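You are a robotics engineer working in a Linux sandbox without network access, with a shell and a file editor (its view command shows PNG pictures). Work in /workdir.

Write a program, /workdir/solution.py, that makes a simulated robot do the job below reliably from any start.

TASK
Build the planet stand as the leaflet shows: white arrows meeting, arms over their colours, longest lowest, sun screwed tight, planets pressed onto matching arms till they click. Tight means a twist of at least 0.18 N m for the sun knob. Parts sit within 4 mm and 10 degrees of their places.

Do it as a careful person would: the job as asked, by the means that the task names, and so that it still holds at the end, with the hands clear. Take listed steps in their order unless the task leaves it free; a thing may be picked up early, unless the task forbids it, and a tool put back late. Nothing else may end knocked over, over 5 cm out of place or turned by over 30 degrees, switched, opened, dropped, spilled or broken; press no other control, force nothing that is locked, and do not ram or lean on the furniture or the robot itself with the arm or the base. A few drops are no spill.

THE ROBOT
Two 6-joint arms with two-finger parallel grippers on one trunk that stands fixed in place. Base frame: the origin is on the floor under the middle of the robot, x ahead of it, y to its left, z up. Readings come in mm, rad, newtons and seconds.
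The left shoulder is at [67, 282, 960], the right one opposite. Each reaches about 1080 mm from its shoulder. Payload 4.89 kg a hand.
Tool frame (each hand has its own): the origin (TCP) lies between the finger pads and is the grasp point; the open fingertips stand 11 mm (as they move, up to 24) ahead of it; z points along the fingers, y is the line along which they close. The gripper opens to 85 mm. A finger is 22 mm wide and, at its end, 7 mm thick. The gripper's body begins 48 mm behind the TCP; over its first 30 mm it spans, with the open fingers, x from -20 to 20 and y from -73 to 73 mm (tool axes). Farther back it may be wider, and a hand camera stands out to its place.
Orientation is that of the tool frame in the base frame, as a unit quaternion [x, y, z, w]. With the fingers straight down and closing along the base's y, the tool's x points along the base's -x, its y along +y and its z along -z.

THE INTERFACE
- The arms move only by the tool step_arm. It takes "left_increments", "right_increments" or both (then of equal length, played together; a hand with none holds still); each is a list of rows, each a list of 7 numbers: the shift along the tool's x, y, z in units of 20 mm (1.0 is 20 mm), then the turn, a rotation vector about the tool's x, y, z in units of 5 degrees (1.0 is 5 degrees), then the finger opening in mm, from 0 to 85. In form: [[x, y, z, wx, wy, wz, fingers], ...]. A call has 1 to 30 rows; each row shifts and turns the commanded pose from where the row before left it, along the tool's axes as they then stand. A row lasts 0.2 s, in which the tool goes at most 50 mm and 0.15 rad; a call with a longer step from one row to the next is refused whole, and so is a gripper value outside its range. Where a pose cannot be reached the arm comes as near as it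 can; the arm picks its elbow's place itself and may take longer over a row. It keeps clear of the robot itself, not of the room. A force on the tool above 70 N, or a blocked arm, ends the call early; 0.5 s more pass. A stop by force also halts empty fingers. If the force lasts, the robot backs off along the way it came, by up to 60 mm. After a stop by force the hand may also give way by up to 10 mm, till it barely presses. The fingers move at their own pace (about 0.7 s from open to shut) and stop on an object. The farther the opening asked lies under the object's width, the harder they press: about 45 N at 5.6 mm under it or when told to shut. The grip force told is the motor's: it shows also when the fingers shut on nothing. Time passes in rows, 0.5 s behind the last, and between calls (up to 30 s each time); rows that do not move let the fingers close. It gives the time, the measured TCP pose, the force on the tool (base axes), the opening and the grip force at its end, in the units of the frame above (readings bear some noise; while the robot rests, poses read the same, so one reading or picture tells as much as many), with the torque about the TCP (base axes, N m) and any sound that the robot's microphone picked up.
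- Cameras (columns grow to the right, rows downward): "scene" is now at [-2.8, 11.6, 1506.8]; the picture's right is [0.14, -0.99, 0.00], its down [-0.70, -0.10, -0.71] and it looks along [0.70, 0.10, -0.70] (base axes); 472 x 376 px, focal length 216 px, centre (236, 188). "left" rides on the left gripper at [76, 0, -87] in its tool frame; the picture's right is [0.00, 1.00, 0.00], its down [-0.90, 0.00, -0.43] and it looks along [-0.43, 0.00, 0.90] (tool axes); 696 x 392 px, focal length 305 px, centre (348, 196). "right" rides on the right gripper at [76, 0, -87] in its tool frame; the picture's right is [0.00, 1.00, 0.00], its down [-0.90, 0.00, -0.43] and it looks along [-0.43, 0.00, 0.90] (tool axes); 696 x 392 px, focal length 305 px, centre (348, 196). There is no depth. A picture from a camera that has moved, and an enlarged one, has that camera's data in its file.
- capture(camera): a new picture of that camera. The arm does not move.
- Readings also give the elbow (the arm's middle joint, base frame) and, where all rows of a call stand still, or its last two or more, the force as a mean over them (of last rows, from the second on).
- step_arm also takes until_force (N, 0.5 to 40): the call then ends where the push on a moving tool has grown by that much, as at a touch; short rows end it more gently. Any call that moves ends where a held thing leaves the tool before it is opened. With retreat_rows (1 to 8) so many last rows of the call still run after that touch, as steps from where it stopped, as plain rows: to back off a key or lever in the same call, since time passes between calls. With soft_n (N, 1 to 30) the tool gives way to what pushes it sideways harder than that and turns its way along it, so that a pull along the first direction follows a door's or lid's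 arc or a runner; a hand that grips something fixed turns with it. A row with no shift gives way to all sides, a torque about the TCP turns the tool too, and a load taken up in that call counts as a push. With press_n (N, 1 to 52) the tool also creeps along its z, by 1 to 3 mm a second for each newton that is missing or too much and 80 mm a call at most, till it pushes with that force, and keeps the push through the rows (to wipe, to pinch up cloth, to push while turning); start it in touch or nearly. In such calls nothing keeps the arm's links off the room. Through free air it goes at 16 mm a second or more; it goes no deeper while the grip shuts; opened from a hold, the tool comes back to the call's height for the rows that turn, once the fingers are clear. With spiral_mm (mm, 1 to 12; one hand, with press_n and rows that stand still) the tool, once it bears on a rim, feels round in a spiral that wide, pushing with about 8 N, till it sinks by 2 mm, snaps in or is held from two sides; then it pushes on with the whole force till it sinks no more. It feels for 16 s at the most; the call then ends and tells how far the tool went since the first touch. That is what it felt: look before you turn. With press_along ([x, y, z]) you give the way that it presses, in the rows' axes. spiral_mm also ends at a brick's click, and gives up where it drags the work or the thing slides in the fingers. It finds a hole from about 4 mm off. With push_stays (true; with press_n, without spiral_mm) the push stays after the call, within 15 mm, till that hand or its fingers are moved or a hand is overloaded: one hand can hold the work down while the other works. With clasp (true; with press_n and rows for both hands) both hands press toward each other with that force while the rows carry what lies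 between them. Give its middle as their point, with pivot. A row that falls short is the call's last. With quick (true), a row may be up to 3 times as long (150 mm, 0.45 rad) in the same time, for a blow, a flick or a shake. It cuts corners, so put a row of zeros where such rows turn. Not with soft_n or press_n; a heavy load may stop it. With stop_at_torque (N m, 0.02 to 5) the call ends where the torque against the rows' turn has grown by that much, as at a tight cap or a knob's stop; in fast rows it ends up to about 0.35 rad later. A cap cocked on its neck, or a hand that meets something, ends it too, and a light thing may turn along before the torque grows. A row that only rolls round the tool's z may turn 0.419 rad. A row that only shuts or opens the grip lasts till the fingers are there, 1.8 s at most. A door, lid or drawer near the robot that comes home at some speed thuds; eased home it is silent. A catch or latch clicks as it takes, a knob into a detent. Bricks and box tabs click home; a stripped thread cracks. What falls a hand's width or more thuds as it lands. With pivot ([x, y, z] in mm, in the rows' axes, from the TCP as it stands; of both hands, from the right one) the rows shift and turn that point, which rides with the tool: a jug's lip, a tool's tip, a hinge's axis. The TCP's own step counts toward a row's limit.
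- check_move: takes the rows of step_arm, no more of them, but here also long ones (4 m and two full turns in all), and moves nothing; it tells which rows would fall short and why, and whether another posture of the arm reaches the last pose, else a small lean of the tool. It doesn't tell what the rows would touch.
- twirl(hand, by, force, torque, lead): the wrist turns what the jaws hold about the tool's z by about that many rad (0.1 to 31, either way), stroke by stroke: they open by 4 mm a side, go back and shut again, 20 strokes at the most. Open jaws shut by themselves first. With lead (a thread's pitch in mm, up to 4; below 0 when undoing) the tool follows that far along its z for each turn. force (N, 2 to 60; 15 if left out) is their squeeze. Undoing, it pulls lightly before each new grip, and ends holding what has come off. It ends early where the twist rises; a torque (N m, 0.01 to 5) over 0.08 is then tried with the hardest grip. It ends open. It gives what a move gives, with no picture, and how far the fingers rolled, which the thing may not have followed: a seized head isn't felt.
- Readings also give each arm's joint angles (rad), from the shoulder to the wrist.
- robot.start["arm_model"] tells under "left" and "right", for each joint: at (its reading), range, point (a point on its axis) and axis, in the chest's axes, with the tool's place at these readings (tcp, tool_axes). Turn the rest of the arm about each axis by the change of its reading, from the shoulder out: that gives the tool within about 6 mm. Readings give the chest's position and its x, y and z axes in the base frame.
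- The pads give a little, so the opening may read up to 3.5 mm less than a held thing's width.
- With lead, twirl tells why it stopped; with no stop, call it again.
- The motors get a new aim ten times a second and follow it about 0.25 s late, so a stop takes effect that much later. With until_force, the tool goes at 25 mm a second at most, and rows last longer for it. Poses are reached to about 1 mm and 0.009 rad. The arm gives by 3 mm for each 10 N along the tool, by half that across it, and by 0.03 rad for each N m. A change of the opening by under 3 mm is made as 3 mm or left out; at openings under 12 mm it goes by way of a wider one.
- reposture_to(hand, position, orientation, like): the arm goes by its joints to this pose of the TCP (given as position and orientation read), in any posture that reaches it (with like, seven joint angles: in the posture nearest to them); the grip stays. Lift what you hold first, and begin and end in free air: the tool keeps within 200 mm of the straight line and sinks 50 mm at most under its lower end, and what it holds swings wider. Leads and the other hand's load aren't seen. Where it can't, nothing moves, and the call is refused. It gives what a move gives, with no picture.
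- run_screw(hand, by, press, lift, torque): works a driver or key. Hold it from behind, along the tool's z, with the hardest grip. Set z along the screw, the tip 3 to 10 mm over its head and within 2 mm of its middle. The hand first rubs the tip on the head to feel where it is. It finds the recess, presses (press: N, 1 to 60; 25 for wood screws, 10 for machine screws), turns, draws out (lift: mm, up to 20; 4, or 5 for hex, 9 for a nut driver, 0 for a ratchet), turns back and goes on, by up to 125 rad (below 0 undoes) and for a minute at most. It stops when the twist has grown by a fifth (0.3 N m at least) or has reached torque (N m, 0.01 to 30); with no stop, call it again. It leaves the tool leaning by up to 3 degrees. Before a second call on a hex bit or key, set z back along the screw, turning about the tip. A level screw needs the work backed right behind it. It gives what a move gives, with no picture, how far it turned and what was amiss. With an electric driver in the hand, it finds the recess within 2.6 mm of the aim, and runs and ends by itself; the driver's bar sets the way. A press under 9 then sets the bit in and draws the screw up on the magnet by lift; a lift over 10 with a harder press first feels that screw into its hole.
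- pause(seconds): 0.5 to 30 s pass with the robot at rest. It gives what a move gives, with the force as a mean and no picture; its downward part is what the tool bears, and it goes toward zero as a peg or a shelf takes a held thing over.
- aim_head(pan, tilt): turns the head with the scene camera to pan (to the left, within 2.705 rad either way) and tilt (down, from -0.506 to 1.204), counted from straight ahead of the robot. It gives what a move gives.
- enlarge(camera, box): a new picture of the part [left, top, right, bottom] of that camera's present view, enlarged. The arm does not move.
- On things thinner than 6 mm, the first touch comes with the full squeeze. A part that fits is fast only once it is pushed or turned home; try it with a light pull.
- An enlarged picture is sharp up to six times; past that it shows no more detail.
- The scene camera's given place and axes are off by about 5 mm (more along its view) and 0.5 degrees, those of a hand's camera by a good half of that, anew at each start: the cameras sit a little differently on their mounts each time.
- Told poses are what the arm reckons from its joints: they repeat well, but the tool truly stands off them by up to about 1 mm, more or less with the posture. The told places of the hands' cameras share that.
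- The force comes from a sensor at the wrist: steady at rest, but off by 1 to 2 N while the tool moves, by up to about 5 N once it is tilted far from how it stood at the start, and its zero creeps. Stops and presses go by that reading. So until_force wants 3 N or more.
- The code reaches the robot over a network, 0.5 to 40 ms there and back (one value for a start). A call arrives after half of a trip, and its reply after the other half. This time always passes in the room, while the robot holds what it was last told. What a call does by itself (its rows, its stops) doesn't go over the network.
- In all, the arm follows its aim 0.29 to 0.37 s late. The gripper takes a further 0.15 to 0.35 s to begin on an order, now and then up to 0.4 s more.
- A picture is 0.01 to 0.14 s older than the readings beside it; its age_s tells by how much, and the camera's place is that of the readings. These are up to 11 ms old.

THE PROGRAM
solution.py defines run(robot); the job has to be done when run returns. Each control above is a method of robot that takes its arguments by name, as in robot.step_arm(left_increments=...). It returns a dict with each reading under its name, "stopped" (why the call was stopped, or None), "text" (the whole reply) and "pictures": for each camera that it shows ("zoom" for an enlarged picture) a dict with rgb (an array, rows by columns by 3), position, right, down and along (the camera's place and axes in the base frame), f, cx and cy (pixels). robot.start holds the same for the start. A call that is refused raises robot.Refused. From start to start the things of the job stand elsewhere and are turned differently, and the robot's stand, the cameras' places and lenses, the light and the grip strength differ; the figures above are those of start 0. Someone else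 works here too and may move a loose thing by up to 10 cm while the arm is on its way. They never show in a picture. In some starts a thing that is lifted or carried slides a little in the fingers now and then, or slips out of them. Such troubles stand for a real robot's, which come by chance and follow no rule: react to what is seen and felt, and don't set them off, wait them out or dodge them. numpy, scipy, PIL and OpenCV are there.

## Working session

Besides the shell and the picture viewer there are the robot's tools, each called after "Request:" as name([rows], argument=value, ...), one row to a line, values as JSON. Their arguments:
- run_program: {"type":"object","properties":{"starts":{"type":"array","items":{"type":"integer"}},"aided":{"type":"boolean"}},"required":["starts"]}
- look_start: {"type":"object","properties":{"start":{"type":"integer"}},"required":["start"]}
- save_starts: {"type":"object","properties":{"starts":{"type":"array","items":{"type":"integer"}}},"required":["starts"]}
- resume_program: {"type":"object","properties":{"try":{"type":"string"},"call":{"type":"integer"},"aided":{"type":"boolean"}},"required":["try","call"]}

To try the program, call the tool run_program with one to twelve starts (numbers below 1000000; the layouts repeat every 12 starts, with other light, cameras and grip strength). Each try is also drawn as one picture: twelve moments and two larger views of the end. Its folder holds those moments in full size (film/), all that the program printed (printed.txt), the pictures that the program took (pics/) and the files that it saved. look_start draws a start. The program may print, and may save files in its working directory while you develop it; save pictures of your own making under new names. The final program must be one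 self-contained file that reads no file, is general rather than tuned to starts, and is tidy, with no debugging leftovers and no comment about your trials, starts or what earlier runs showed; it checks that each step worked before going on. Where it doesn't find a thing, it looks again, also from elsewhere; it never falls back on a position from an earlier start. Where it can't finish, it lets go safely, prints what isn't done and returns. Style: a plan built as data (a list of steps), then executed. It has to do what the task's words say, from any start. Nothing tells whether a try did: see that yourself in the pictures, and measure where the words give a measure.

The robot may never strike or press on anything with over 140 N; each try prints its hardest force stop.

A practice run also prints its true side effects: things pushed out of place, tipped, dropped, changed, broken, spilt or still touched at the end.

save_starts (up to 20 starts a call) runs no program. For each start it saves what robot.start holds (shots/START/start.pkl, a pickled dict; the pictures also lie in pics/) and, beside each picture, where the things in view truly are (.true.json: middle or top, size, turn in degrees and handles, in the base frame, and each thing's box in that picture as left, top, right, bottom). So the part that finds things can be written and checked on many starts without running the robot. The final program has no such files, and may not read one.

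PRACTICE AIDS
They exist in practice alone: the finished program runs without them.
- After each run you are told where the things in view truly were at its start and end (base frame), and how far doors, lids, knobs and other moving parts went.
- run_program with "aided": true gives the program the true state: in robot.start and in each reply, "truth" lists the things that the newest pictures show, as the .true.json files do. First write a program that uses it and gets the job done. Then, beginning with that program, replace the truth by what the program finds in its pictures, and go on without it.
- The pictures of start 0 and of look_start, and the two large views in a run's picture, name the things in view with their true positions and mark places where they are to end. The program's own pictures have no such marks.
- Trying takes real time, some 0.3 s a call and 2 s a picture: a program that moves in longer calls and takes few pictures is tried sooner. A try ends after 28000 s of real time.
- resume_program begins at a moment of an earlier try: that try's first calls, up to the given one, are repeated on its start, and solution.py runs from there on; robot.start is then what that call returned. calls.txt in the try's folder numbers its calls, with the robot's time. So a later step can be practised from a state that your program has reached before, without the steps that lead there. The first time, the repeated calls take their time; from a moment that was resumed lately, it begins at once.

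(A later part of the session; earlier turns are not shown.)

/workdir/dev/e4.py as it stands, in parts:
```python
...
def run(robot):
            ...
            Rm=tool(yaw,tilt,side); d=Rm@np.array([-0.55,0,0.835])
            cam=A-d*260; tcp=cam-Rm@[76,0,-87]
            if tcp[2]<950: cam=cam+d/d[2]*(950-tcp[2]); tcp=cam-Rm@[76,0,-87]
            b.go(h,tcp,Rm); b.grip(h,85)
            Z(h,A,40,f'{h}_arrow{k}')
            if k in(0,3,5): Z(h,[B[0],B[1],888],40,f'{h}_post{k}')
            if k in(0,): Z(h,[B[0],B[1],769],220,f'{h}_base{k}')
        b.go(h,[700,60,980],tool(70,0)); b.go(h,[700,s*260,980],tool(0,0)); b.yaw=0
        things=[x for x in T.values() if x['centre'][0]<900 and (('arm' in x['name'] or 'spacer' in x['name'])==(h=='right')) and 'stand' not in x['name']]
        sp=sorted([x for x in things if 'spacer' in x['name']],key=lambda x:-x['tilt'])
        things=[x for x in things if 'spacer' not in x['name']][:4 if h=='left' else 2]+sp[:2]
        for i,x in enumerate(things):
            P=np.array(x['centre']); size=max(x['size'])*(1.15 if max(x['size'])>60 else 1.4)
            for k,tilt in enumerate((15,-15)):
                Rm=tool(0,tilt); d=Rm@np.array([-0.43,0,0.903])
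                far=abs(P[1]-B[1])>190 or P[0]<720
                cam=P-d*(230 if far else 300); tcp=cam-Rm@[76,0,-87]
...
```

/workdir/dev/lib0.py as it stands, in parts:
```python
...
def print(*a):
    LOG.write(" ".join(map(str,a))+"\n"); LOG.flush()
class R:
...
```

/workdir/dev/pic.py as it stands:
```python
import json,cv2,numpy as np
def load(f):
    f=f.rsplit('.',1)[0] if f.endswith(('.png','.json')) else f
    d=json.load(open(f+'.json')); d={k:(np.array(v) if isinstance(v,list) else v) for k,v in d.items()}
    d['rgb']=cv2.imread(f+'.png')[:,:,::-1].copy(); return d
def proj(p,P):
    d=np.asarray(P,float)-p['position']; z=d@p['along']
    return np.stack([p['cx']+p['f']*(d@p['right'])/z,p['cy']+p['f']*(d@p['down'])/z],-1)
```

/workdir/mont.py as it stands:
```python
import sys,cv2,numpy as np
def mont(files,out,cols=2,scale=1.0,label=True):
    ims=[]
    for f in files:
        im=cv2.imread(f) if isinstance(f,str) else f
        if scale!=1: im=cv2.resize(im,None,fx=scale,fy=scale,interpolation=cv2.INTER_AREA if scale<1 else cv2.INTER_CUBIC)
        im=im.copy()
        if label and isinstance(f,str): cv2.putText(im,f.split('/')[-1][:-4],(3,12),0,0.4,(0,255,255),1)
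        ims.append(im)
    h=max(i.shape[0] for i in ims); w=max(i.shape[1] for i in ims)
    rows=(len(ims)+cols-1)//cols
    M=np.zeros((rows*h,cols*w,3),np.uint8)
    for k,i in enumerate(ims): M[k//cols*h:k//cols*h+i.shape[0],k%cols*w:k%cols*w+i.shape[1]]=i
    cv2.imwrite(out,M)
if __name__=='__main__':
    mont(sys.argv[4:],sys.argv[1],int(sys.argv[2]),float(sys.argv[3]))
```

Request:
run_program(starts=[1,3,5,8], aided=true)

```text
start 1: the program crashed; ended at 14 s after 19 calls; force stops 0; side effects: none; picture: runs/008_start1/film.png
truly, at the start (base frame, mm): zodiac dial middle [890.0, 280.0, 755.0], turned -65.0 degrees; blue planet arm middle [887.0, -384.0, 764.0], turned -86.0 degrees; brass spacer middle [676.0, -380.0, 754.0], turned -108.0 degrees; orange planet arm middle [792.0, -367.0, 764.0], turned -52.0 degrees; brass spacer middle [880.0, -224.0, 754.0], turned -90.0 degrees; red planet arm middle [825.0, -196.0, 764.0], turned -90.0 degrees; brass spacer middle [729.0, -254.0, 754.0], turned -7.0 degrees; green planet arm middle [685.0, -143.0, 764.0], turned -142.0 degrees; brass spacer middle [935.0, -275.0, 754.0], turned 170.0 degrees; grey planet arm middle [917.0, -112.0, 764.0], turned 18.0 degrees; brass spacer middle [656.0, -266.0, 752.0], turned 69.0 degrees; blue planet middle [712.0, 176.0, 765.0], turned -17.0 degrees; orange planet middle [707.0, 314.0, 765.0], turned -170.0 degrees; red planet middle [683.0, 486.0, 752.0], turned 45.0 degrees; green planet middle [750.0, 490.0, 752.0], turned 91.0 degrees; grey planet middle [838.0, 417.0, 760.0], turned -76.0 degrees
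truly, at the end (base frame, mm): zodiac dial middle [890.0, 280.0, 755.0], turned -65.0 degrees; blue planet arm middle [887.0, -384.0, 764.0], turned -86.0 degrees; orange planet arm middle [792.0, -367.0, 764.0], turned -52.0 degrees; brass spacer middle [880.0, -224.0, 754.0], turned -90.0 degrees; red planet arm middle [825.0, -196.0, 764.0], turned -90.0 degrees; brass spacer middle [729.0, -254.0, 754.0], turned -7.0 degrees; green planet arm middle [685.0, -143.0, 764.0], turned -142.0 degrees; brass spacer middle [935.0, -275.0, 754.0], turned 170.0 degrees; grey planet arm middle [917.0, -112.0, 764.0], turned 18.0 degrees; brass spacer middle [656.0, -266.0, 752.0], turned 69.0 degrees; blue planet middle [712.0, 176.0, 765.0], turned -17.0 degrees; orange planet middle [707.0, 314.0, 765.0], turned -170.0 degrees; red planet middle [683.0, 486.0, 752.0], turned 45.0 degrees; green planet middle [750.0, 490.0, 752.0], turned 91.0 degrees; grey planet middle [838.0, 417.0, 760.0], turned -76.0 degrees; sun knob middle [740.0, 245.0, 768.0], turned 93.0 degrees
Traceback (most recent call last):
  File "solution.py", line 95, in run
    B=np.array([x for x in T.values() if x['name']=='planet stand base'][0]['centre'])
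               ~~~~~~~~~~~~~~~~~~~~~~~~~~~~~~~~~~~~~~~~~~~~~~~~~~~~~~~~~^^^
IndexError: list index out of range

start 3: the program crashed; ended at 12 s after 19 calls; force stops 0; side effects: none; picture: runs/008_start3/film.png
truly, at the start (base frame, mm): zodiac dial middle [911.0, 283.0, 755.0], turned 81.0 degrees; blue planet arm middle [693.0, -126.0, 764.0], turned -163.0 degrees; orange planet arm middle [882.0, -212.0, 764.0], turned -94.0 degrees; brass spacer middle [801.0, -93.0, 754.0], turned -17.0 degrees; red planet arm middle [809.0, -242.0, 764.0], turned 89.0 degrees; brass spacer middle [718.0, -261.0, 754.0], turned -30.0 degrees; green planet arm middle [685.0, 78.0, 764.0], turned 128.0 degrees; brass spacer middle [673.0, -234.0, 754.0], turned 69.0 degrees; grey planet arm middle [932.0, -151.0, 764.0], turned -96.0 degrees; brass spacer middle [654.0, -37.0, 751.0], turned 27.0 degrees; blue planet middle [691.0, 437.0, 765.0], turned 36.0 degrees; orange planet middle [962.0, 441.0, 765.0], turned 25.0 degrees; red planet middle [775.0, 529.0, 752.0], turned -108.0 degrees; green planet middle [600.0, 408.0, 752.0], turned -21.0 degrees; grey planet middle [862.0, 426.0, 760.0], turned 77.0 degrees; sun knob middle [756.0, 318.0, 768.0], turned -146.0 degrees
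truly, at the end (base frame, mm): zodiac dial middle [911.0, 283.0, 755.0], turned 81.0 degrees; blue planet arm middle [693.0, -126.0, 764.0], turned -163.0 degrees; brass spacer middle [888.0, -357.0, 754.0], turned -113.0 degrees; orange planet arm middle [882.0, -212.0, 764.0], turned -94.0 degrees; brass spacer middle [801.0, -93.0, 754.0], turned -17.0 degrees; red planet arm middle [809.0, -242.0, 764.0], turned 89.0 degrees; brass spacer middle [718.0, -261.0, 754.0], turned -30.0 degrees; green planet arm middle [685.0, 78.0, 764.0], turned 128.0 degrees; brass spacer middle [673.0, -234.0, 754.0], turned 69.0 degrees; grey planet arm middle [932.0, -151.0, 764.0], turned -96.0 degrees; brass spacer middle [654.0, -37.0, 751.0], turned 27.0 degrees; blue planet middle [691.0, 437.0, 765.0], turned 36.0 degrees; orange planet middle [962.0, 441.0, 765.0], turned 25.0 degrees; red planet middle [775.0, 529.0, 752.0], turned -108.0 degrees; green planet middle [600.0, 408.0, 752.0], turned -21.0 degrees; grey planet middle [862.0, 426.0, 760.0], turned 77.0 degrees
Traceback (most recent call last):
  File "solution.py", line 95, in run
    B=np.array([x for x in T.values() if x['name']=='planet stand base'][0]['centre'])
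               ~~~~~~~~~~~~~~~~~~~~~~~~~~~~~~~~~~~~~~~~~~~~~~~~~~~~~~~~~^^^
IndexError: list index out of range

start 5: the program crashed; ended at 11 s after 19 calls; force stops 0; side effects: none; picture: runs/008_start5/film.png
truly, at the start (base frame, mm): zodiac dial middle [851.0, 271.0, 755.0], turned -172.0 degrees; blue planet arm middle [766.0, -169.0, 764.0], turned 95.0 degrees; brass spacer middle [863.0, -109.0, 754.0], turned -150.0 degrees; orange planet arm middle [690.0, -203.0, 764.0], turned 62.0 degrees; brass spacer middle [935.0, -275.0, 754.0], turned 81.0 degrees; red planet arm middle [825.0, -196.0, 764.0], turned -90.0 degrees; brass spacer middle [984.0, -340.0, 752.0], turned -101.0 degrees; green planet arm middle [640.0, -325.0, 761.0], turned -157.0 degrees; grey planet arm middle [812.0, -304.0, 764.0], turned 170.0 degrees; brass spacer middle [649.0, -92.0, 750.0], turned -92.0 degrees; blue planet middle [796.0, 401.0, 765.0], turned 179.0 degrees; orange planet middle [846.0, 507.0, 757.0], turned 94.0 degrees; red planet middle [673.0, 299.0, 761.0], turned 7.0 degrees; green planet middle [719.0, 367.0, 763.0], turned 175.0 degrees; grey planet middle [1030.0, 473.0, 751.0], turned -49.0 degrees; sun knob middle [719.0, 159.0, 768.0], turned -159.0 degrees
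truly, at the end (base frame, mm): zodiac dial middle [851.0, 271.0, 755.0], turned -172.0 degrees; blue planet arm middle [766.0, -169.0, 764.0], turned 95.0 degrees; brass spacer middle [863.0, -109.0, 754.0], turned -150.0 degrees; orange planet arm middle [690.0, -203.0, 764.0], turned 62.0 degrees; brass spacer middle [935.0, -275.0, 754.0], turned 81.0 degrees; red planet arm middle [825.0, -196.0, 764.0], turned -90.0 degrees; brass spacer middle [984.0, -340.0, 752.0], turned -101.0 degrees; brass spacer middle [721.0, -292.0, 754.0], turned -104.0 degrees; grey planet arm middle [812.0, -304.0, 764.0], turned 170.0 degrees; brass spacer middle [649.0, -92.0, 750.0], turned -92.0 degrees; blue planet middle [796.0, 401.0, 765.0], turned 179.0 degrees; orange planet middle [846.0, 507.0, 757.0], turned 94.0 degrees; red planet middle [673.0, 299.0, 761.0], turned 7.0 degrees; green planet middle [719.0, 367.0, 763.0], turned 175.0 degrees; grey planet middle [1030.0, 473.0, 751.0], turned -49.0 degrees; sun knob middle [719.0, 159.0, 768.0], turned -159.0 degrees
Traceback (most recent call last):
  File "solution.py", line 95, in run
    B=np.array([x for x in T.values() if x['name']=='planet stand base'][0]['centre'])
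               ~~~~~~~~~~~~~~~~~~~~~~~~~~~~~~~~~~~~~~~~~~~~~~~~~~~~~~~~~^^^
IndexError: list index out of range

start 8: the program crashed; ended at 13 s after 19 calls; force stops 0; side effects: none; picture: runs/008_start8/film.png
truly, at the start (base frame, mm): zodiac dial middle [959.0, 362.0, 755.0], turned 81.0 degrees; blue planet arm middle [944.0, -315.0, 761.0], turned -113.0 degrees; brass spacer middle [988.0, -99.0, 754.0], turned 169.0 degrees; orange planet arm middle [932.0, -112.0, 764.0], turned -94.0 degrees; brass spacer middle [910.0, -203.0, 754.0], turned -115.0 degrees; red planet arm middle [806.0, -161.0, 764.0], turned -99.0 degrees; brass spacer middle [744.0, -199.0, 754.0], turned -106.0 degrees; green planet arm middle [727.0, -41.0, 764.0], turned -153.0 degrees; brass spacer middle [699.0, -207.0, 750.0], turned 163.0 degrees; grey planet arm middle [705.0, 133.0, 764.0], turned 156.0 degrees; brass spacer middle [801.0, -299.0, 745.0], turned -75.0 degrees; blue planet middle [842.0, 575.0, 754.0], turned 107.0 degrees; orange planet middle [827.0, 450.0, 766.0], turned 125.0 degrees; red planet middle [663.0, 332.0, 752.0], turned -20.0 degrees; green planet middle [752.0, 328.0, 763.0], turned -103.0 degrees; grey planet middle [955.0, 525.0, 760.0], turned 35.0 degrees
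truly, at the end (base frame, mm): zodiac dial middle [959.0, 362.0, 755.0], turned 81.0 degrees; blue planet arm middle [944.0, -315.0, 761.0], turned -113.0 degrees; brass spacer middle [988.0, -99.0, 754.0], turned 169.0 degrees; orange planet arm middle [932.0, -112.0, 764.0], turned -94.0 degrees; brass spacer middle [910.0, -203.0, 754.0], turned -115.0 degrees; red planet arm middle [806.0, -161.0, 764.0], turned -99.0 degrees; brass spacer middle [744.0, -199.0, 754.0], turned -106.0 degrees; green planet arm middle [727.0, -41.0, 764.0], turned -153.0 degrees; brass spacer middle [699.0, -207.0, 750.0], turned 163.0 degrees; grey planet arm middle [705.0, 133.0, 764.0], turned 156.0 degrees; brass spacer middle [801.0, -299.0, 745.0], turned -75.0 degrees; blue planet middle [842.0, 575.0, 754.0], turned 107.0 degrees; orange planet middle [827.0, 450.0, 766.0], turned 125.0 degrees; red planet middle [663.0, 332.0, 752.0], turned -20.0 degrees; green planet middle [752.0, 328.0, 763.0], turned -103.0 degrees; grey planet middle [955.0, 525.0, 760.0], turned 35.0 degrees
Traceback (most recent call last):
  File "solution.py", line 95, in run
    B=np.array([x for x in T.values() if x['name']=='planet stand base'][0]['centre'])
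               ~~~~~~~~~~~~~~~~~~~~~~~~~~~~~~~~~~~~~~~~~~~~~~~~~~~~~~~~~^^^
IndexError: list index out of range
```

```bash
cd /workdir; cat > dev/b1.py <<'EOF'
import pickle,cv2,numpy as np,sys
sys.path.insert(0,'dev'); sys.path.insert(0,'.')
from pic import *
from mont import mont
ims=[]
for s in (1,3,5,8):
    for i in range(3):
        p=pickle.load(open(f'runs/008_start{s}/p_scene{i}.pkl','rb')); ims.append(p['rgb'][:,:,::-1].copy())
        if i==1:
            g=p['rgb'].astype(float); m=((g.max(2)-g.min(2))<0.25*g.max(2))&(g.max(2)<130)
            m=cv2.morphologyEx(m.astype(np.uint8),cv2.MORPH_OPEN,np.ones((15,15)))
            n,l,st,c=cv2.connectedComponentsWithStats(cv2.morphologyEx(m,cv2.MORPH_CLOSE,np.ones((21,21))))
            k=1+np.argmax(st[1:,4]); u,v=c[k]; d=p['along']+p['right']*(u-p['cx'])/p['f']+p['down']*(v-p['cy'])/p['f']
            print(s,p['position']+d*(759-p['position'][2])/d[2],p['f'])
mont(ims,'v/a.png',3,1.0)
EOF
python3 dev/b1.py
```

```text
1 [858.32729648  33.82352481 759.        ] 1061.8
3 [877.44641624  20.91886693 759.        ] 1060.9
5 [871.92786914  45.34083904 759.        ] 1062.9
8 [906.40364234 129.7886474  759.        ] 1053.8
```

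View /workdir/v/a.png

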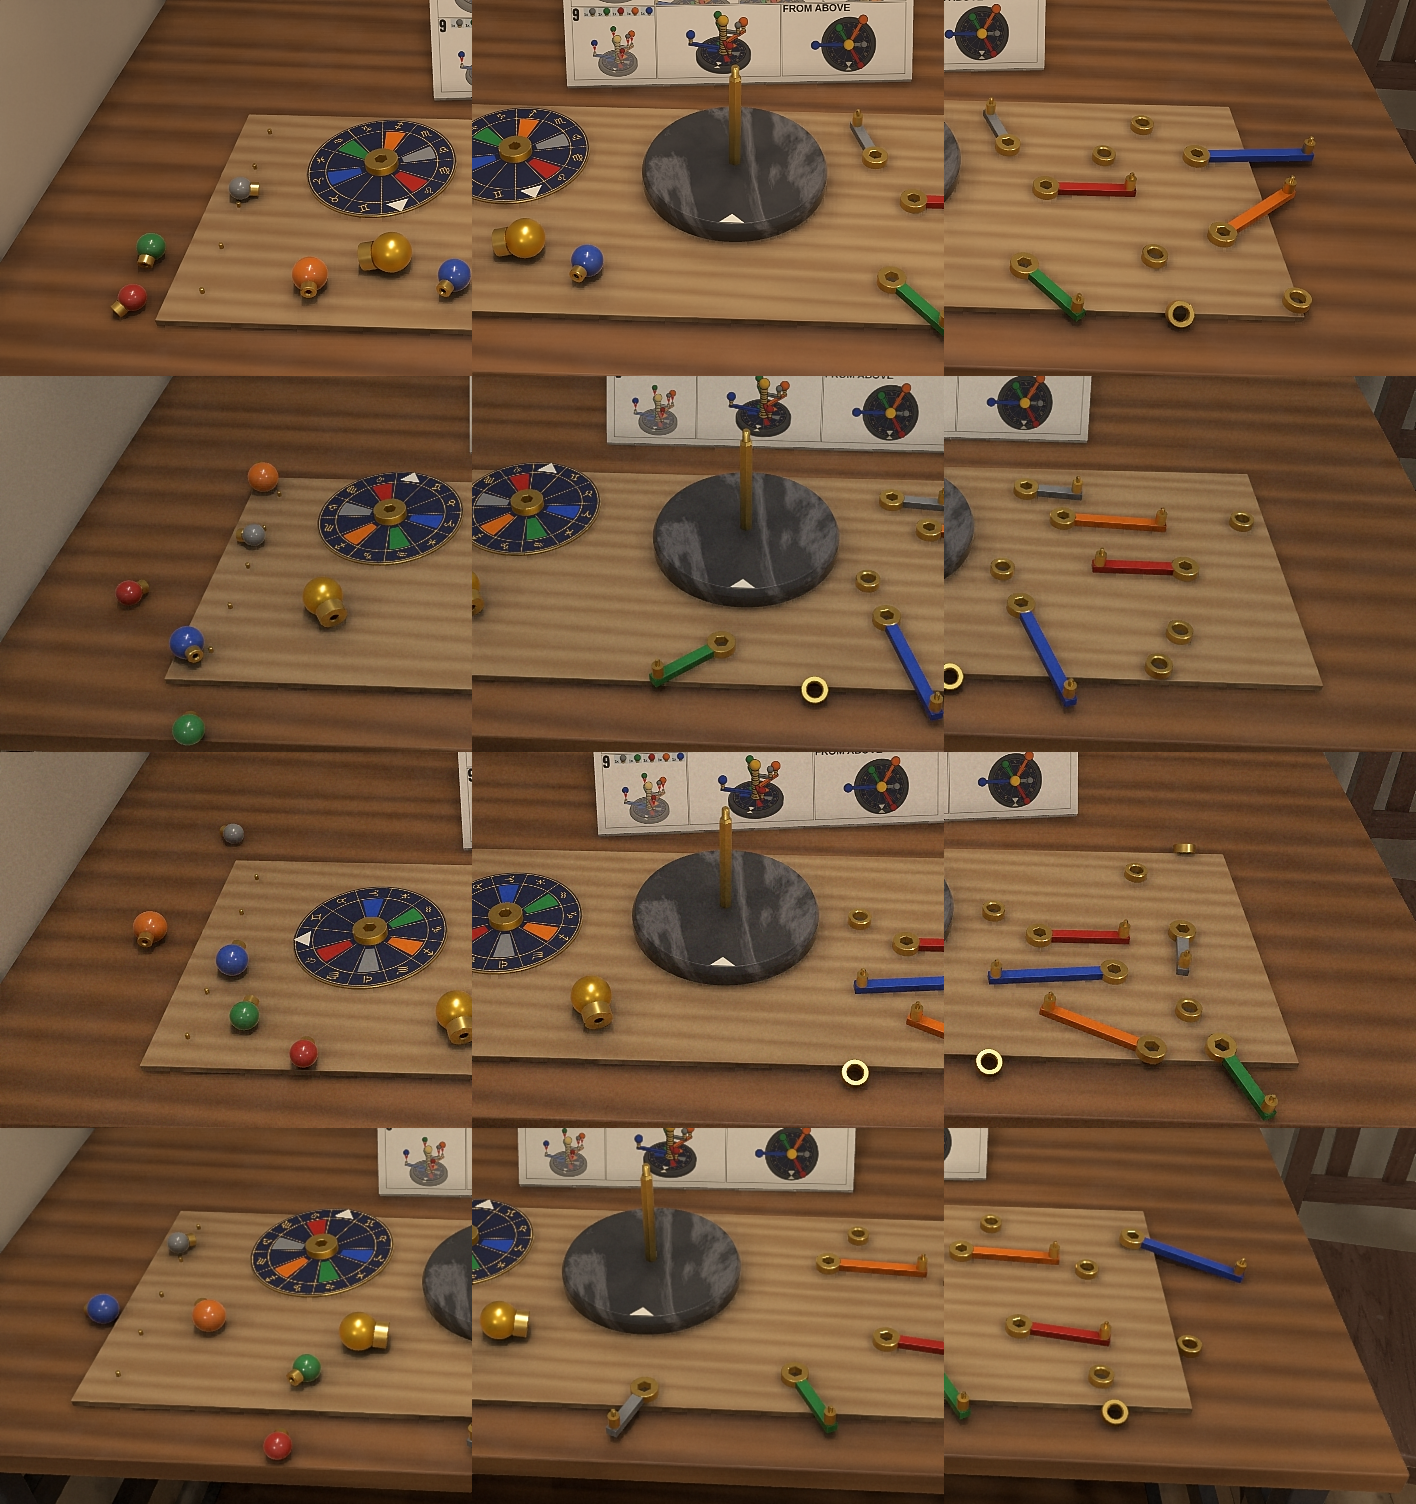

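```bash
cd /workdir; python3 - <<'EOF'
s=open('dev/e4.py').read()
s=s.replace("B=np.array([x for x in T.values() if x['name']=='planet stand base'][0]['centre'])","B=np.array([910,135,824]) if D[0]>950 else np.array([860,35,824])")
s=s.replace("things=[x for x in T.values() if x['centre'][0]<900","things=[x for x in T.values() if x['centre'][0]<915")
open('dev/e4.py','w').write(s)
EOF
cat dev/lib0.py dev/e4.py > solution.py
```

```text
(no output)
```

Request:
run_program(starts=[1,3,5], aided=true)

```text
start 1: the program ran to its end; ended at 144 s after 145 calls; force stops 0; side effects: none; picture: runs/009_start1/film.png
truly, at the start (base frame, mm): zodiac dial middle [890.0, 280.0, 755.0], turned -65.0 degrees; blue planet arm middle [887.0, -384.0, 764.0], turned -86.0 degrees; brass spacer middle [676.0, -380.0, 754.0], turned -108.0 degrees; orange planet arm middle [792.0, -367.0, 764.0], turned -52.0 degrees; brass spacer middle [880.0, -224.0, 754.0], turned -90.0 degrees; red planet arm middle [825.0, -196.0, 764.0], turned -90.0 degrees; brass spacer middle [729.0, -254.0, 754.0], turned -7.0 degrees; green planet arm middle [685.0, -143.0, 764.0], turned -142.0 degrees; brass spacer middle [935.0, -275.0, 754.0], turned 170.0 degrees; grey planet arm middle [917.0, -112.0, 764.0], turned 18.0 degrees; brass spacer middle [656.0, -266.0, 752.0], turned 69.0 degrees; blue planet middle [712.0, 176.0, 765.0], turned -17.0 degrees; orange planet middle [707.0, 314.0, 765.0], turned -170.0 degrees; red planet middle [683.0, 486.0, 752.0], turned 45.0 degrees; green planet middle [750.0, 490.0, 752.0], turned 91.0 degrees; grey planet middle [838.0, 417.0, 760.0], turned -76.0 degrees
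truly, at the end (base frame, mm): zodiac dial middle [890.0, 280.0, 755.0], turned -65.0 degrees; blue planet arm middle [887.0, -384.0, 764.0], turned -86.0 degrees; brass spacer middle [676.0, -380.0, 754.0], turned -108.0 degrees; orange planet arm middle [792.0, -367.0, 764.0], turned -52.0 degrees; brass spacer middle [880.0, -224.0, 754.0], turned -90.0 degrees; red planet arm middle [825.0, -196.0, 764.0], turned -90.0 degrees; brass spacer middle [729.0, -254.0, 754.0], turned -7.0 degrees; green planet arm middle [685.0, -143.0, 764.0], turned -142.0 degrees; brass spacer middle [935.0, -275.0, 754.0], turned 170.0 degrees; grey planet arm middle [917.0, -112.0, 764.0], turned 18.0 degrees; brass spacer middle [656.0, -266.0, 752.0], turned 69.0 degrees; blue planet middle [712.0, 176.0, 765.0], turned -17.0 degrees; orange planet middle [707.0, 314.0, 765.0], turned -170.0 degrees; red planet middle [683.0, 486.0, 752.0], turned 45.0 degrees; grey planet middle [838.0, 417.0, 760.0], turned -76.0 degrees; sun knob middle [740.0, 245.0, 768.0], turned 93.0 degrees

start 3: the program ran to its end; ended at 148 s after 145 calls; force stops 0; side effects: none; picture: runs/009_start3/film.png
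truly, at the start (base frame, mm): zodiac dial middle [911.0, 283.0, 755.0], turned 81.0 degrees; blue planet arm middle [693.0, -126.0, 764.0], turned -163.0 degrees; orange planet arm middle [882.0, -212.0, 764.0], turned -94.0 degrees; brass spacer middle [801.0, -93.0, 754.0], turned -17.0 degrees; red planet arm middle [809.0, -242.0, 764.0], turned 89.0 degrees; brass spacer middle [718.0, -261.0, 754.0], turned -30.0 degrees; green planet arm middle [685.0, 78.0, 764.0], turned 128.0 degrees; brass spacer middle [673.0, -234.0, 754.0], turned 69.0 degrees; grey planet arm middle [932.0, -151.0, 764.0], turned -96.0 degrees; brass spacer middle [654.0, -37.0, 751.0], turned 27.0 degrees; blue planet middle [691.0, 437.0, 765.0], turned 36.0 degrees; orange planet middle [962.0, 441.0, 765.0], turned 25.0 degrees; red planet middle [775.0, 529.0, 752.0], turned -108.0 degrees; green planet middle [600.0, 408.0, 752.0], turned -21.0 degrees; grey planet middle [862.0, 426.0, 760.0], turned 77.0 degrees; sun knob middle [756.0, 318.0, 768.0], turned -146.0 degrees
truly, at the end (base frame, mm): zodiac dial middle [911.0, 283.0, 755.0], turned 81.0 degrees; blue planet arm middle [693.0, -126.0, 764.0], turned -163.0 degrees; brass spacer middle [888.0, -357.0, 754.0], turned -113.0 degrees; orange planet arm middle [882.0, -212.0, 764.0], turned -94.0 degrees; brass spacer middle [801.0, -93.0, 754.0], turned -17.0 degrees; red planet arm middle [809.0, -242.0, 764.0], turned 89.0 degrees; brass spacer middle [718.0, -261.0, 754.0], turned -30.0 degrees; green planet arm middle [685.0, 78.0, 764.0], turned 128.0 degrees; brass spacer middle [673.0, -234.0, 754.0], turned 69.0 degrees; grey planet arm middle [932.0, -151.0, 764.0], turned -96.0 degrees; brass spacer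 middle [654.0, -37.0, 751.0], turned 27.0 degrees; blue planet middle [691.0, 437.0, 765.0], turned 36.0 degrees; orange planet middle [962.0, 441.0, 765.0], turned 25.0 degrees; green planet middle [600.0, 408.0, 752.0], turned -21.0 degrees; grey planet middle [862.0, 426.0, 760.0], turned 77.0 degrees; sun knob middle [756.0, 318.0, 768.0], turned -146.0 degrees

start 5: the program ran to its end; ended at 144 s after 145 calls; force stops 0; side effects: none; picture: runs/009_start5/film.png
truly, at the start (base frame, mm): zodiac dial middle [851.0, 271.0, 755.0], turned -172.0 degrees; blue planet arm middle [766.0, -169.0, 764.0], turned 95.0 degrees; brass spacer middle [863.0, -109.0, 754.0], turned -150.0 degrees; orange planet arm middle [690.0, -203.0, 764.0], turned 62.0 degrees; brass spacer middle [935.0, -275.0, 754.0], turned 81.0 degrees; red planet arm middle [825.0, -196.0, 764.0], turned -90.0 degrees; brass spacer middle [984.0, -340.0, 752.0], turned -101.0 degrees; green planet arm middle [640.0, -325.0, 761.0], turned -157.0 degrees; grey planet arm middle [812.0, -304.0, 764.0], turned 170.0 degrees; brass spacer middle [649.0, -92.0, 750.0], turned -92.0 degrees; blue planet middle [796.0, 401.0, 765.0], turned 179.0 degrees; orange planet middle [846.0, 507.0, 757.0], turned 94.0 degrees; red planet middle [673.0, 299.0, 761.0], turned 7.0 degrees; green planet middle [719.0, 367.0, 763.0], turned 175.0 degrees; grey planet middle [1030.0, 473.0, 751.0], turned -49.0 degrees; sun knob middle [719.0, 159.0, 768.0], turned -159.0 degrees
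truly, at the end (base frame, mm): zodiac dial middle [851.0, 271.0, 755.0], turned -172.0 degrees; blue planet arm middle [766.0, -169.0, 764.0], turned 95.0 degrees; orange planet arm middle [690.0, -203.0, 764.0], turned 62.0 degrees; brass spacer middle [935.0, -275.0, 754.0], turned 81.0 degrees; red planet arm middle [825.0, -196.0, 764.0], turned -90.0 degrees; brass spacer middle [984.0, -340.0, 752.0], turned -101.0 degrees; green planet arm middle [640.0, -325.0, 761.0], turned -157.0 degrees; brass spacer middle [721.0, -292.0, 754.0], turned -104.0 degrees; grey planet arm middle [812.0, -304.0, 764.0], turned 170.0 degrees; brass spacer middle [649.0, -92.0, 750.0], turned -92.0 degrees; blue planet middle [796.0, 401.0, 765.0], turned 179.0 degrees; orange planet middle [846.0, 507.0, 757.0], turned 94.0 degrees; red planet middle [673.0, 299.0, 761.0], turned 7.0 degrees; green planet middle [719.0, 367.0, 763.0], turned 175.0 degrees; sun knob middle [719.0, 159.0, 768.0], turned -159.0 degrees
```

```bash
cd /workdir; cat >> dev/pic.py <<'EOF'
import pickle,glob,sys
sys.path.insert(0,'/workdir')
from mont import mont
def pk(f): return pickle.load(open(f,'rb'))
def show(fs,out='v/a.png',cols=4,scale=0.6):
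    ims=[]
    for f in fs:
        im=pk(f)['rgb'][:,:,::-1].copy(); im=cv2.resize(im,None,fx=scale,fy=scale,interpolation=cv2.INTER_AREA)
        cv2.putText(im,f.split('/')[-1][2:-4],(3,12),0,0.4,(0,255,255),1); ims.append(im)
    mont(ims,out,cols)
EOF
python3 - <<'EOF'
import sys; sys.path.insert(0,'dev')
from pic import *
fs=sorted(glob.glob('runs/009_start1/p_*.pkl'))
show([f for f in fs if 'left_' in f or ('right_' in f and 'arrow' not in f)],cols=5,scale=0.5)
show([f for f in fs if 'left_' not in f and 'right_' not in f and 'scene' not in f],'v/b.png',cols=4,scale=0.6)
EOF
grep -v "^grip" runs/009_start1/log.txt | awk '/^go/{print $0}' | cut -c1-110 | sed -n 3,16p
```

```text
go right [ 720 -260  980] err [-0.6  0.6 -1. ] [-0.11  0.11 -0.11] F [-0.1, -0.1, 0.1] w 85.3 stop None t 8.4 
go right [700  60 980] err [-0.9 -0.5 -0.3] [-0.11  0.   -0.11] F [0.2, 0.1, 0.0] w 85.3 stop None t 11.8 
go right [669.5  35.  950. ] err [ 0.  -0.7  1. ] [ 0.11 -0.11  0.34] F [0.5, 0.1, 0.2] w 85.3 stop None t 12.
go right [704.1 143.2 950. ] err [ 0.2 -0.2 -0.4] [ 0.2   0.13 -0.21] F [-0.1, 0.5, -0.3] w 85.3 stop None t 1
go right [773.6  74.9 950. ] err [0.  0.3 0.2] [-0.34  0.23 -0.24] F [0.0, 0.7, -0.7] w 85.3 stop None t 20.1 
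go right [773.6  75.2 950.2] err [-0.4 -0.1 -0.4] [ 0.12 -0.23  0.36] F [0.2, 0.0, 0.8] w 85.3 stop None t 23.
go right [505.9  35.  950. ] err [-0.3  1.   0.5] [-0.04 -0.18 -0.36] F [-0.1, 0.8, -0.8] w 85.3 stop None t 2
go right [704.1 -73.2 950. ] err [0.2 1.1 0. ] [0.13 0.3  0.19] F [-0.7, 1.0, -0.4] w 85.3 stop None t 30.5 
go right [773.6  -4.9 950. ] err [0.6 0.2 0.3] [-0.31 -0.03 -0.03] F [0.2, 0.1, -0.3] w 85.3 stop None t 33.6 
go right [700  60 980] err [ 0.3 -0.8 -0.8] [-0.32  0.06  0.21] F [0.4, 0.3, 0.0] w 85.3 stop None t 37.3 
go right [ 700 -260  980] err [-0.1 -0.5 -0.3] [ 0.34  0.11 -0.11] F [-0.1, 0.5, 0.0] w 85.3 stop None t 40.0 
go right [ 699.9 -260.5  960. ] err [-0.8  0.5  0.1] [-0.23 -0.11  0.11] F [0.2, 0.1, 0.1] w 85.3 stop None t 
go right [ 833.6 -384.   960. ] err [ 0.5  0.1 -0.7] [0.08 0.3  0.24] F [0.3, 0.5, -0.1] w 85.3 stop None t 42
go right [ 833.6 -384.   874.7] err [0.1 0.2 0.4] [ 0.04 -0.4  -0.34] F [0.3, 0.7, 0.3] w 85.3 stop None t 43.
```

View /workdir/v/a.png

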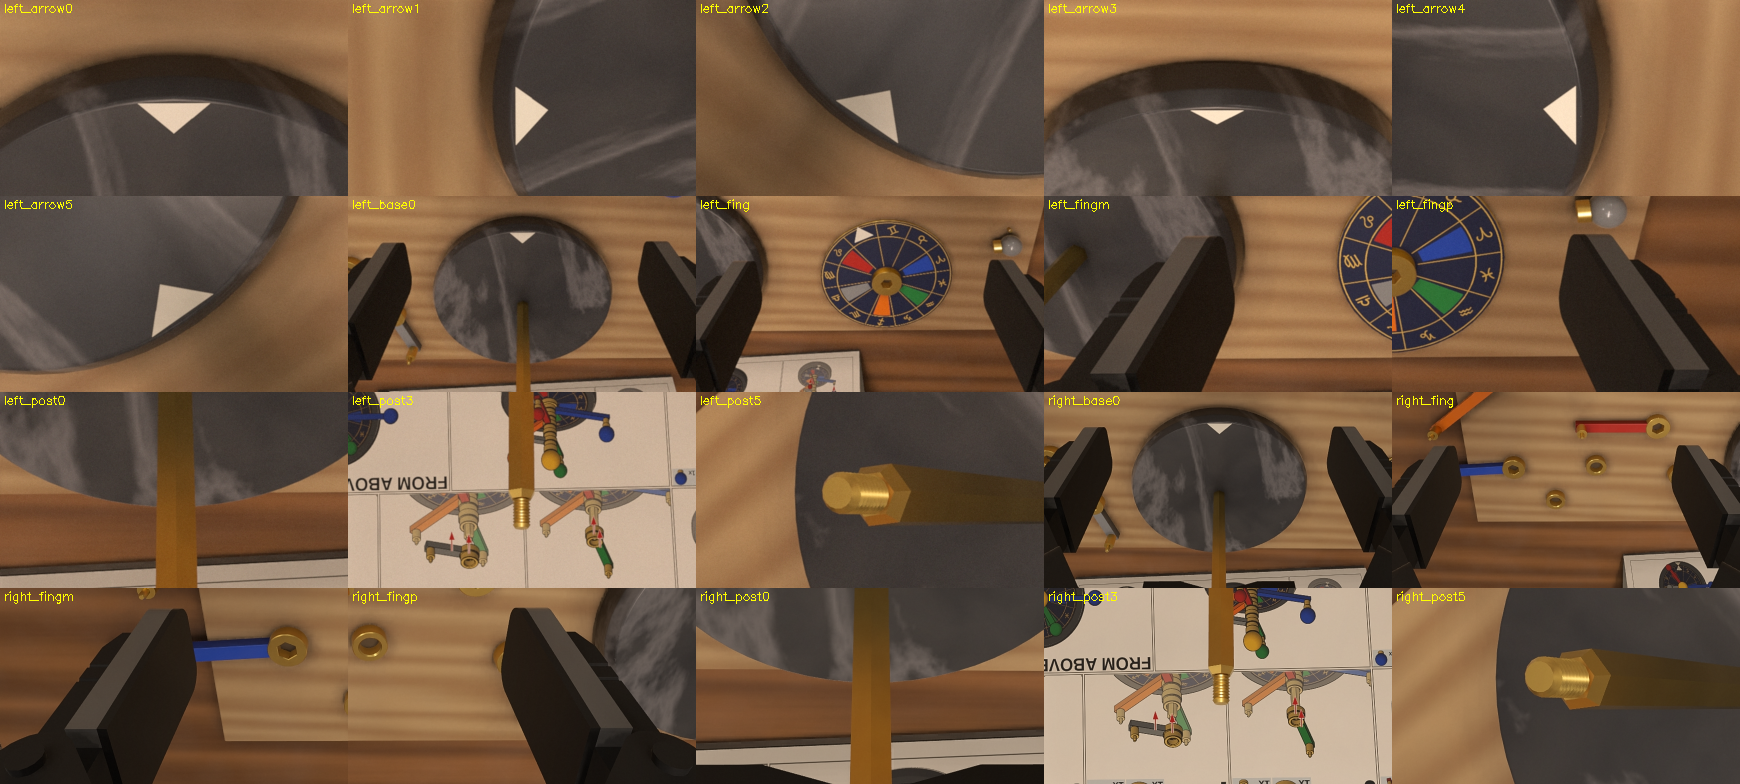

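View /workdir/v/b.png

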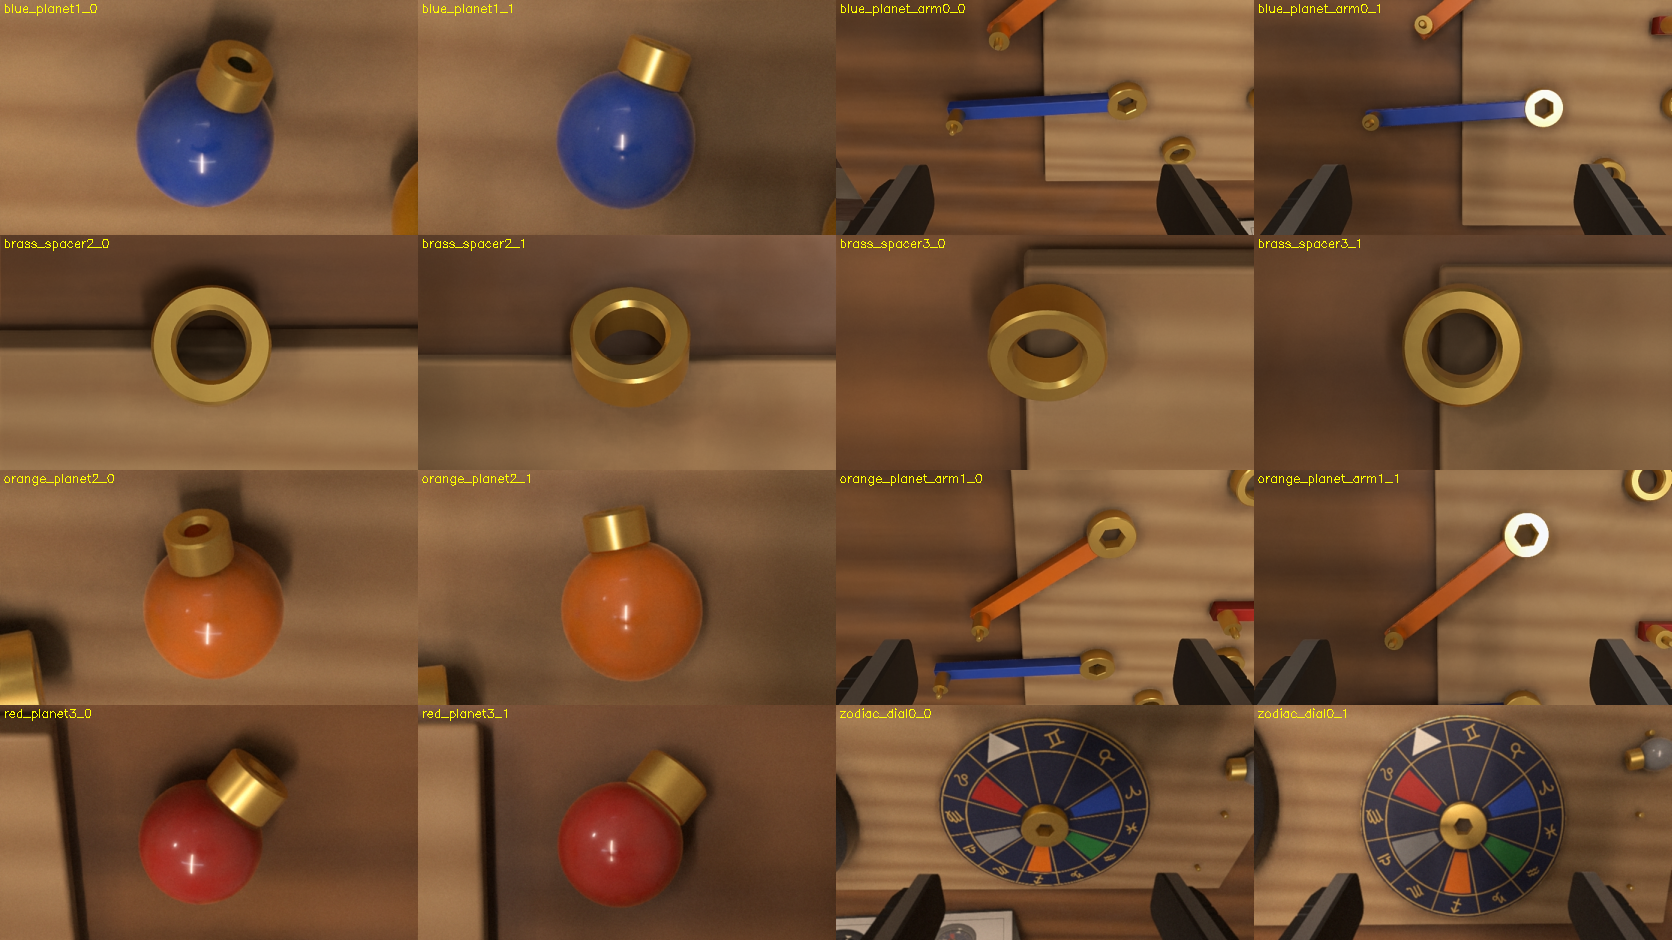

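```bash
cd /workdir; cat > dev/cal.py <<'EOF'
import sys; sys.path.insert(0,'dev')
from pic import *
from scipy.optimize import least_squares
from scipy.spatial.transform import Rotation as Rot
def axes(p):
    M=np.array([p['right'],p['down'],p['along']]).T
    u,s,v=np.linalg.svd(M); return u@v
def fix(p,x):
    q=dict(p); M=axes(p); q['position']=p['position']+M@x[:3]; M=M@Rot.from_rotvec(x[3:6]).as_matrix()
    q['right'],q['down'],q['along']=M.T; return q
def tri(p):
    g=p['rgb'].astype(np.float32); b=g.min(2); 
    m=((g[...,2]>0.62*g[...,0])&(b>100)).astype(np.uint8)
    m=cv2.morphologyEx(m,cv2.MORPH_OPEN,np.ones((3,3)))
    n,l,st,c=cv2.connectedComponentsWithStats(m)
    k=1+np.argmax([b[l==i].mean()*min(1,st[i,4]/800) for i in range(1,n)])
    hi=np.median(b[l==k]); lo=np.median(b[(cv2.dilate((l==k).astype(np.uint8),np.ones((15,15)))>0)&(l!=k)])
    S=6; B=cv2.resize(b,None,fx=S,fy=S,interpolation=cv2.INTER_CUBIC)>(hi+lo)/2
    B&=cv2.resize(cv2.dilate((l==k).astype(np.uint8),np.ones((7,7))),None,fx=S,fy=S,interpolation=cv2.INTER_NEAREST)>0
    c=max(cv2.findContours(B.astype(np.uint8),cv2.RETR_EXTERNAL,cv2.CHAIN_APPROX_NONE)[0],key=len)[:,0].astype(np.float32)
    T=cv2.minEnclosingTriangle(c[:,None])[1][:,0]; L=[]
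    for i in range(3):
        a,bb=T[i],T[(i+1)%3]; t=(bb-a)/np.linalg.norm(bb-a); s=(c-a)@t/np.linalg.norm(bb-a); d=np.abs((c-a)@[-t[1],t[0]])
        pts=c[(d<3*S)&(s>.15)&(s<.85)]; v=cv2.fitLine(pts,cv2.DIST_HUBER,0,.01,.01).ravel(); L.append(np.cross([v[2],v[3],1],[v[2]+v[0],v[3]+v[1],1]))
    C=np.array([np.cross(L[i],L[i-1]) for i in range(3)]); return (C[:,:2]/C[:,2:]+.5)/S
def back(p,uv,z):
    uv=np.atleast_2d(uv); d=p['along']+np.outer(uv[:,0]-p['cx'],p['right'])/p['f']+np.outer(uv[:,1]-p['cy'],p['down'])/p['f']
    return p['position']+d*((z-p['position'][2])/d[:,2:])
def calib(run,h,v=False):
    ps=[pk(f'{run}/p_{h}_arrow{k}.pkl') for k in range(6)]; obs=[]
    for p in ps:
        uv=tri(p); W=back(p,uv,769); i=np.argmax(W[:,0]); o=[j for j in range(3) if j!=i]; o.sort(key=lambda j:W[j,1]); obs.append(uv[[i]+o])
    W0=back(ps[0],obs[0],769)
    def res(x):
        W=np.c_[x[6:12].reshape(3,2),np.full(3,x[12])]
        r=[((proj(fix(p,x),W)-o)*np.linalg.norm(W[0]-p['position'])/p['f']).ravel() for p,o in zip(ps,obs)]
        return np.r_[np.concatenate(r),x[:3]/3*.2,x[3:6]/.005*.2]
    s=least_squares(res,np.r_[np.zeros(6),W0[:,:2].ravel(),769],x_scale=np.r_[1,1,1,.003,.003,.003,np.ones(7)])
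    if v: print(run,h,np.round(s.x[:3],2),np.round(np.degrees(s.x[3:6]),2),np.round(s.x[6:],2),'rms',s.fun[:36].std().round(3))
    return s.x
if __name__=='__main__':
    for s in(1,3,5):
        for h in('left','right'): calib(f'runs/009_start{s}',h,True)
    p=pk('runs/009_start1/p_left_arrow0.pkl'); st=p['state']; R=Rot.from_quat(st['left_orientation']).as_matrix()
    print(R.T@(p['position']-st['left_position']),R.T@axes(p))
    p=pk('runs/009_start3/p_right_arrow0.pkl'); st=p['state']; R=Rot.from_quat(st['right_orientation']).as_matrix()
    print(R.T@(p['position']-st['right_position']),R.T@axes(p))
    for s in range(12):
        st=pk(f'shots/{s}/start.pkl');p=st['pictures']['left'];R=Rot.from_quat(st['left_orientation']).as_matrix()
        print(np.round(R.T@(p['position']-st['left_position']),1),np.round(R.T@p['along'],3))
EOF
python3 dev/cal.py
```

```text
runs/009_start1 left [-2.18 -1.31 -0.87] [ 0.2   0.37 -0.08] [777.95  34.56 765.48  21.95 765.39  47.38 773.83] rms 0.079
runs/009_start1 right [-1.09  1.31 -0.47] [-0.2   0.18 -0.06] [777.75  35.94 765.56  23.7  765.53  48.49 771.64] rms 0.064
runs/009_start3 left [ 1.13  0.35 -2.25] [-0.22 -0.37  0.1 ] [776.95  34.47 764.56  22.15 764.67  47.21 775.04] rms 0.117
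runs/009_start3 right [ 3.83  0.91 -1.59] [-0.26 -0.1   0.11] [778.12  32.49 765.63  20.06 765.72  45.32 772.91] rms 0.137
runs/009_start5 left [-1.65  3.65 -1.24] [ 0.19 -0.11  0.03] [778.37  33.84 765.91  21.4  765.95  46.63 773.96] rms 0.07
runs/009_start5 right [-1.61 -3.55  0.07] [-0.23 -0.16  0.03] [777.3   35.09 765.12  22.98 765.21  47.58 773.25] rms 0.09
[ 76.1   0.  -87.2] [[-1.99363316e-03 -9.03301441e-01 -4.29001785e-01]
 [ 9.99997540e-01 -2.21780357e-03  2.26500542e-05]
 [-9.71901518e-04 -4.29000684e-01  9.03303641e-01]]
[ 75.90694913  -1.01637684 -85.89768362] [[ 1.05242140e-03 -9.03293330e-01 -4.29022204e-01]
 [ 9.99999418e-01  8.48636551e-04  6.66289636e-04]
 [-2.37771060e-04 -4.29022656e-01  9.03293698e-01]]
[ 76.6  -0.3 -87.1] [-0.431 -0.002  0.902]
[ 75.8  -0.1 -87.3] [-0.429 -0.     0.903]
[ 76.8  -0.  -86.8] [-0.431 -0.     0.902]
[ 76.5  -0.2 -87. ] [-0.429  0.     0.903]
[ 75.9   0.  -87.2] [-0.429  0.001  0.903]
[ 77.   -0.2 -86.7] [-0.429  0.001  0.903]
[ 76.3  -0.1 -87.3] [-0.431  0.     0.902]
[ 76.2  -0.3 -87. ] [-0.431 -0.002  0.902]
[ 76.7   0.3 -87.1] [-0.429 -0.002  0.903]
[ 76.4   0.  -87. ] [-0.431  0.001  0.902]
[ 76.7  -0.1 -87.1] [-0.43  -0.     0.903]
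[ 76.2  -0.4 -87. ] [-0.432  0.001  0.902]
```

```bash
cd /workdir; cat > dev/ov.py <<'EOF'
from cal import *
MOUNT=np.array([76.3,0,-87.1]); a=np.radians(25.47)
MR=np.array([[0,-np.cos(a),-np.sin(a)],[1,0,0],[0,-np.sin(a),np.cos(a)]])
def toolof(p):
    R=axes(p)@MR.T; return p['position']-R@MOUNT,R
def draw(p,lines,S=2,gain=1.0,crop=None):
    im=cv2.resize(cv2.convertScaleAbs(p['rgb'][:,:,::-1],alpha=gain),None,fx=S,fy=S,interpolation=cv2.INTER_CUBIC)
    for L in lines:
        uv=proj(p,L)*S-0.5
        cv2.polylines(im,[np.round(uv*16).astype(np.int32)],False,(0,255,0),1,cv2.LINE_AA,4)
    if crop: im=im[crop[1]*S:crop[3]*S,crop[0]*S:crop[2]*S]
    return im
def boxl(lo,hi):
    L=[]
    for ax in range(3):
        o=[i for i in range(3) if i!=ax]
        for a in(lo,hi):
            for b in(lo,hi):
                P=np.zeros((2,3)); P[:,ax]=lo[ax],hi[ax]; P[:,o[0]]=a[o[0]]; P[:,o[1]]=b[o[1]]; L.append(P)
    return L
EOF
python3 - <<'EOF'
import sys; sys.path.insert(0,'dev')
from ov import *
ims=[]
for run,h in(('runs/009_start1','right'),('runs/009_start5','right')):
    x=calib(run,h)
    for n,s in(('fingm',-1),('fingp',1)):
        p=pk(f'{run}/p_{h}_{n}.pkl'); t,R=toolof(p)
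        ims.append(draw(fix(p,x),[L@R.T+t for L in boxl([-11,s*42.5,-26.5],[11,s*49.5,11])],2,1.8,(130,40,580,392)))
mont(ims,'v/a.png',2)
EOF
```

```text
(no output)
```

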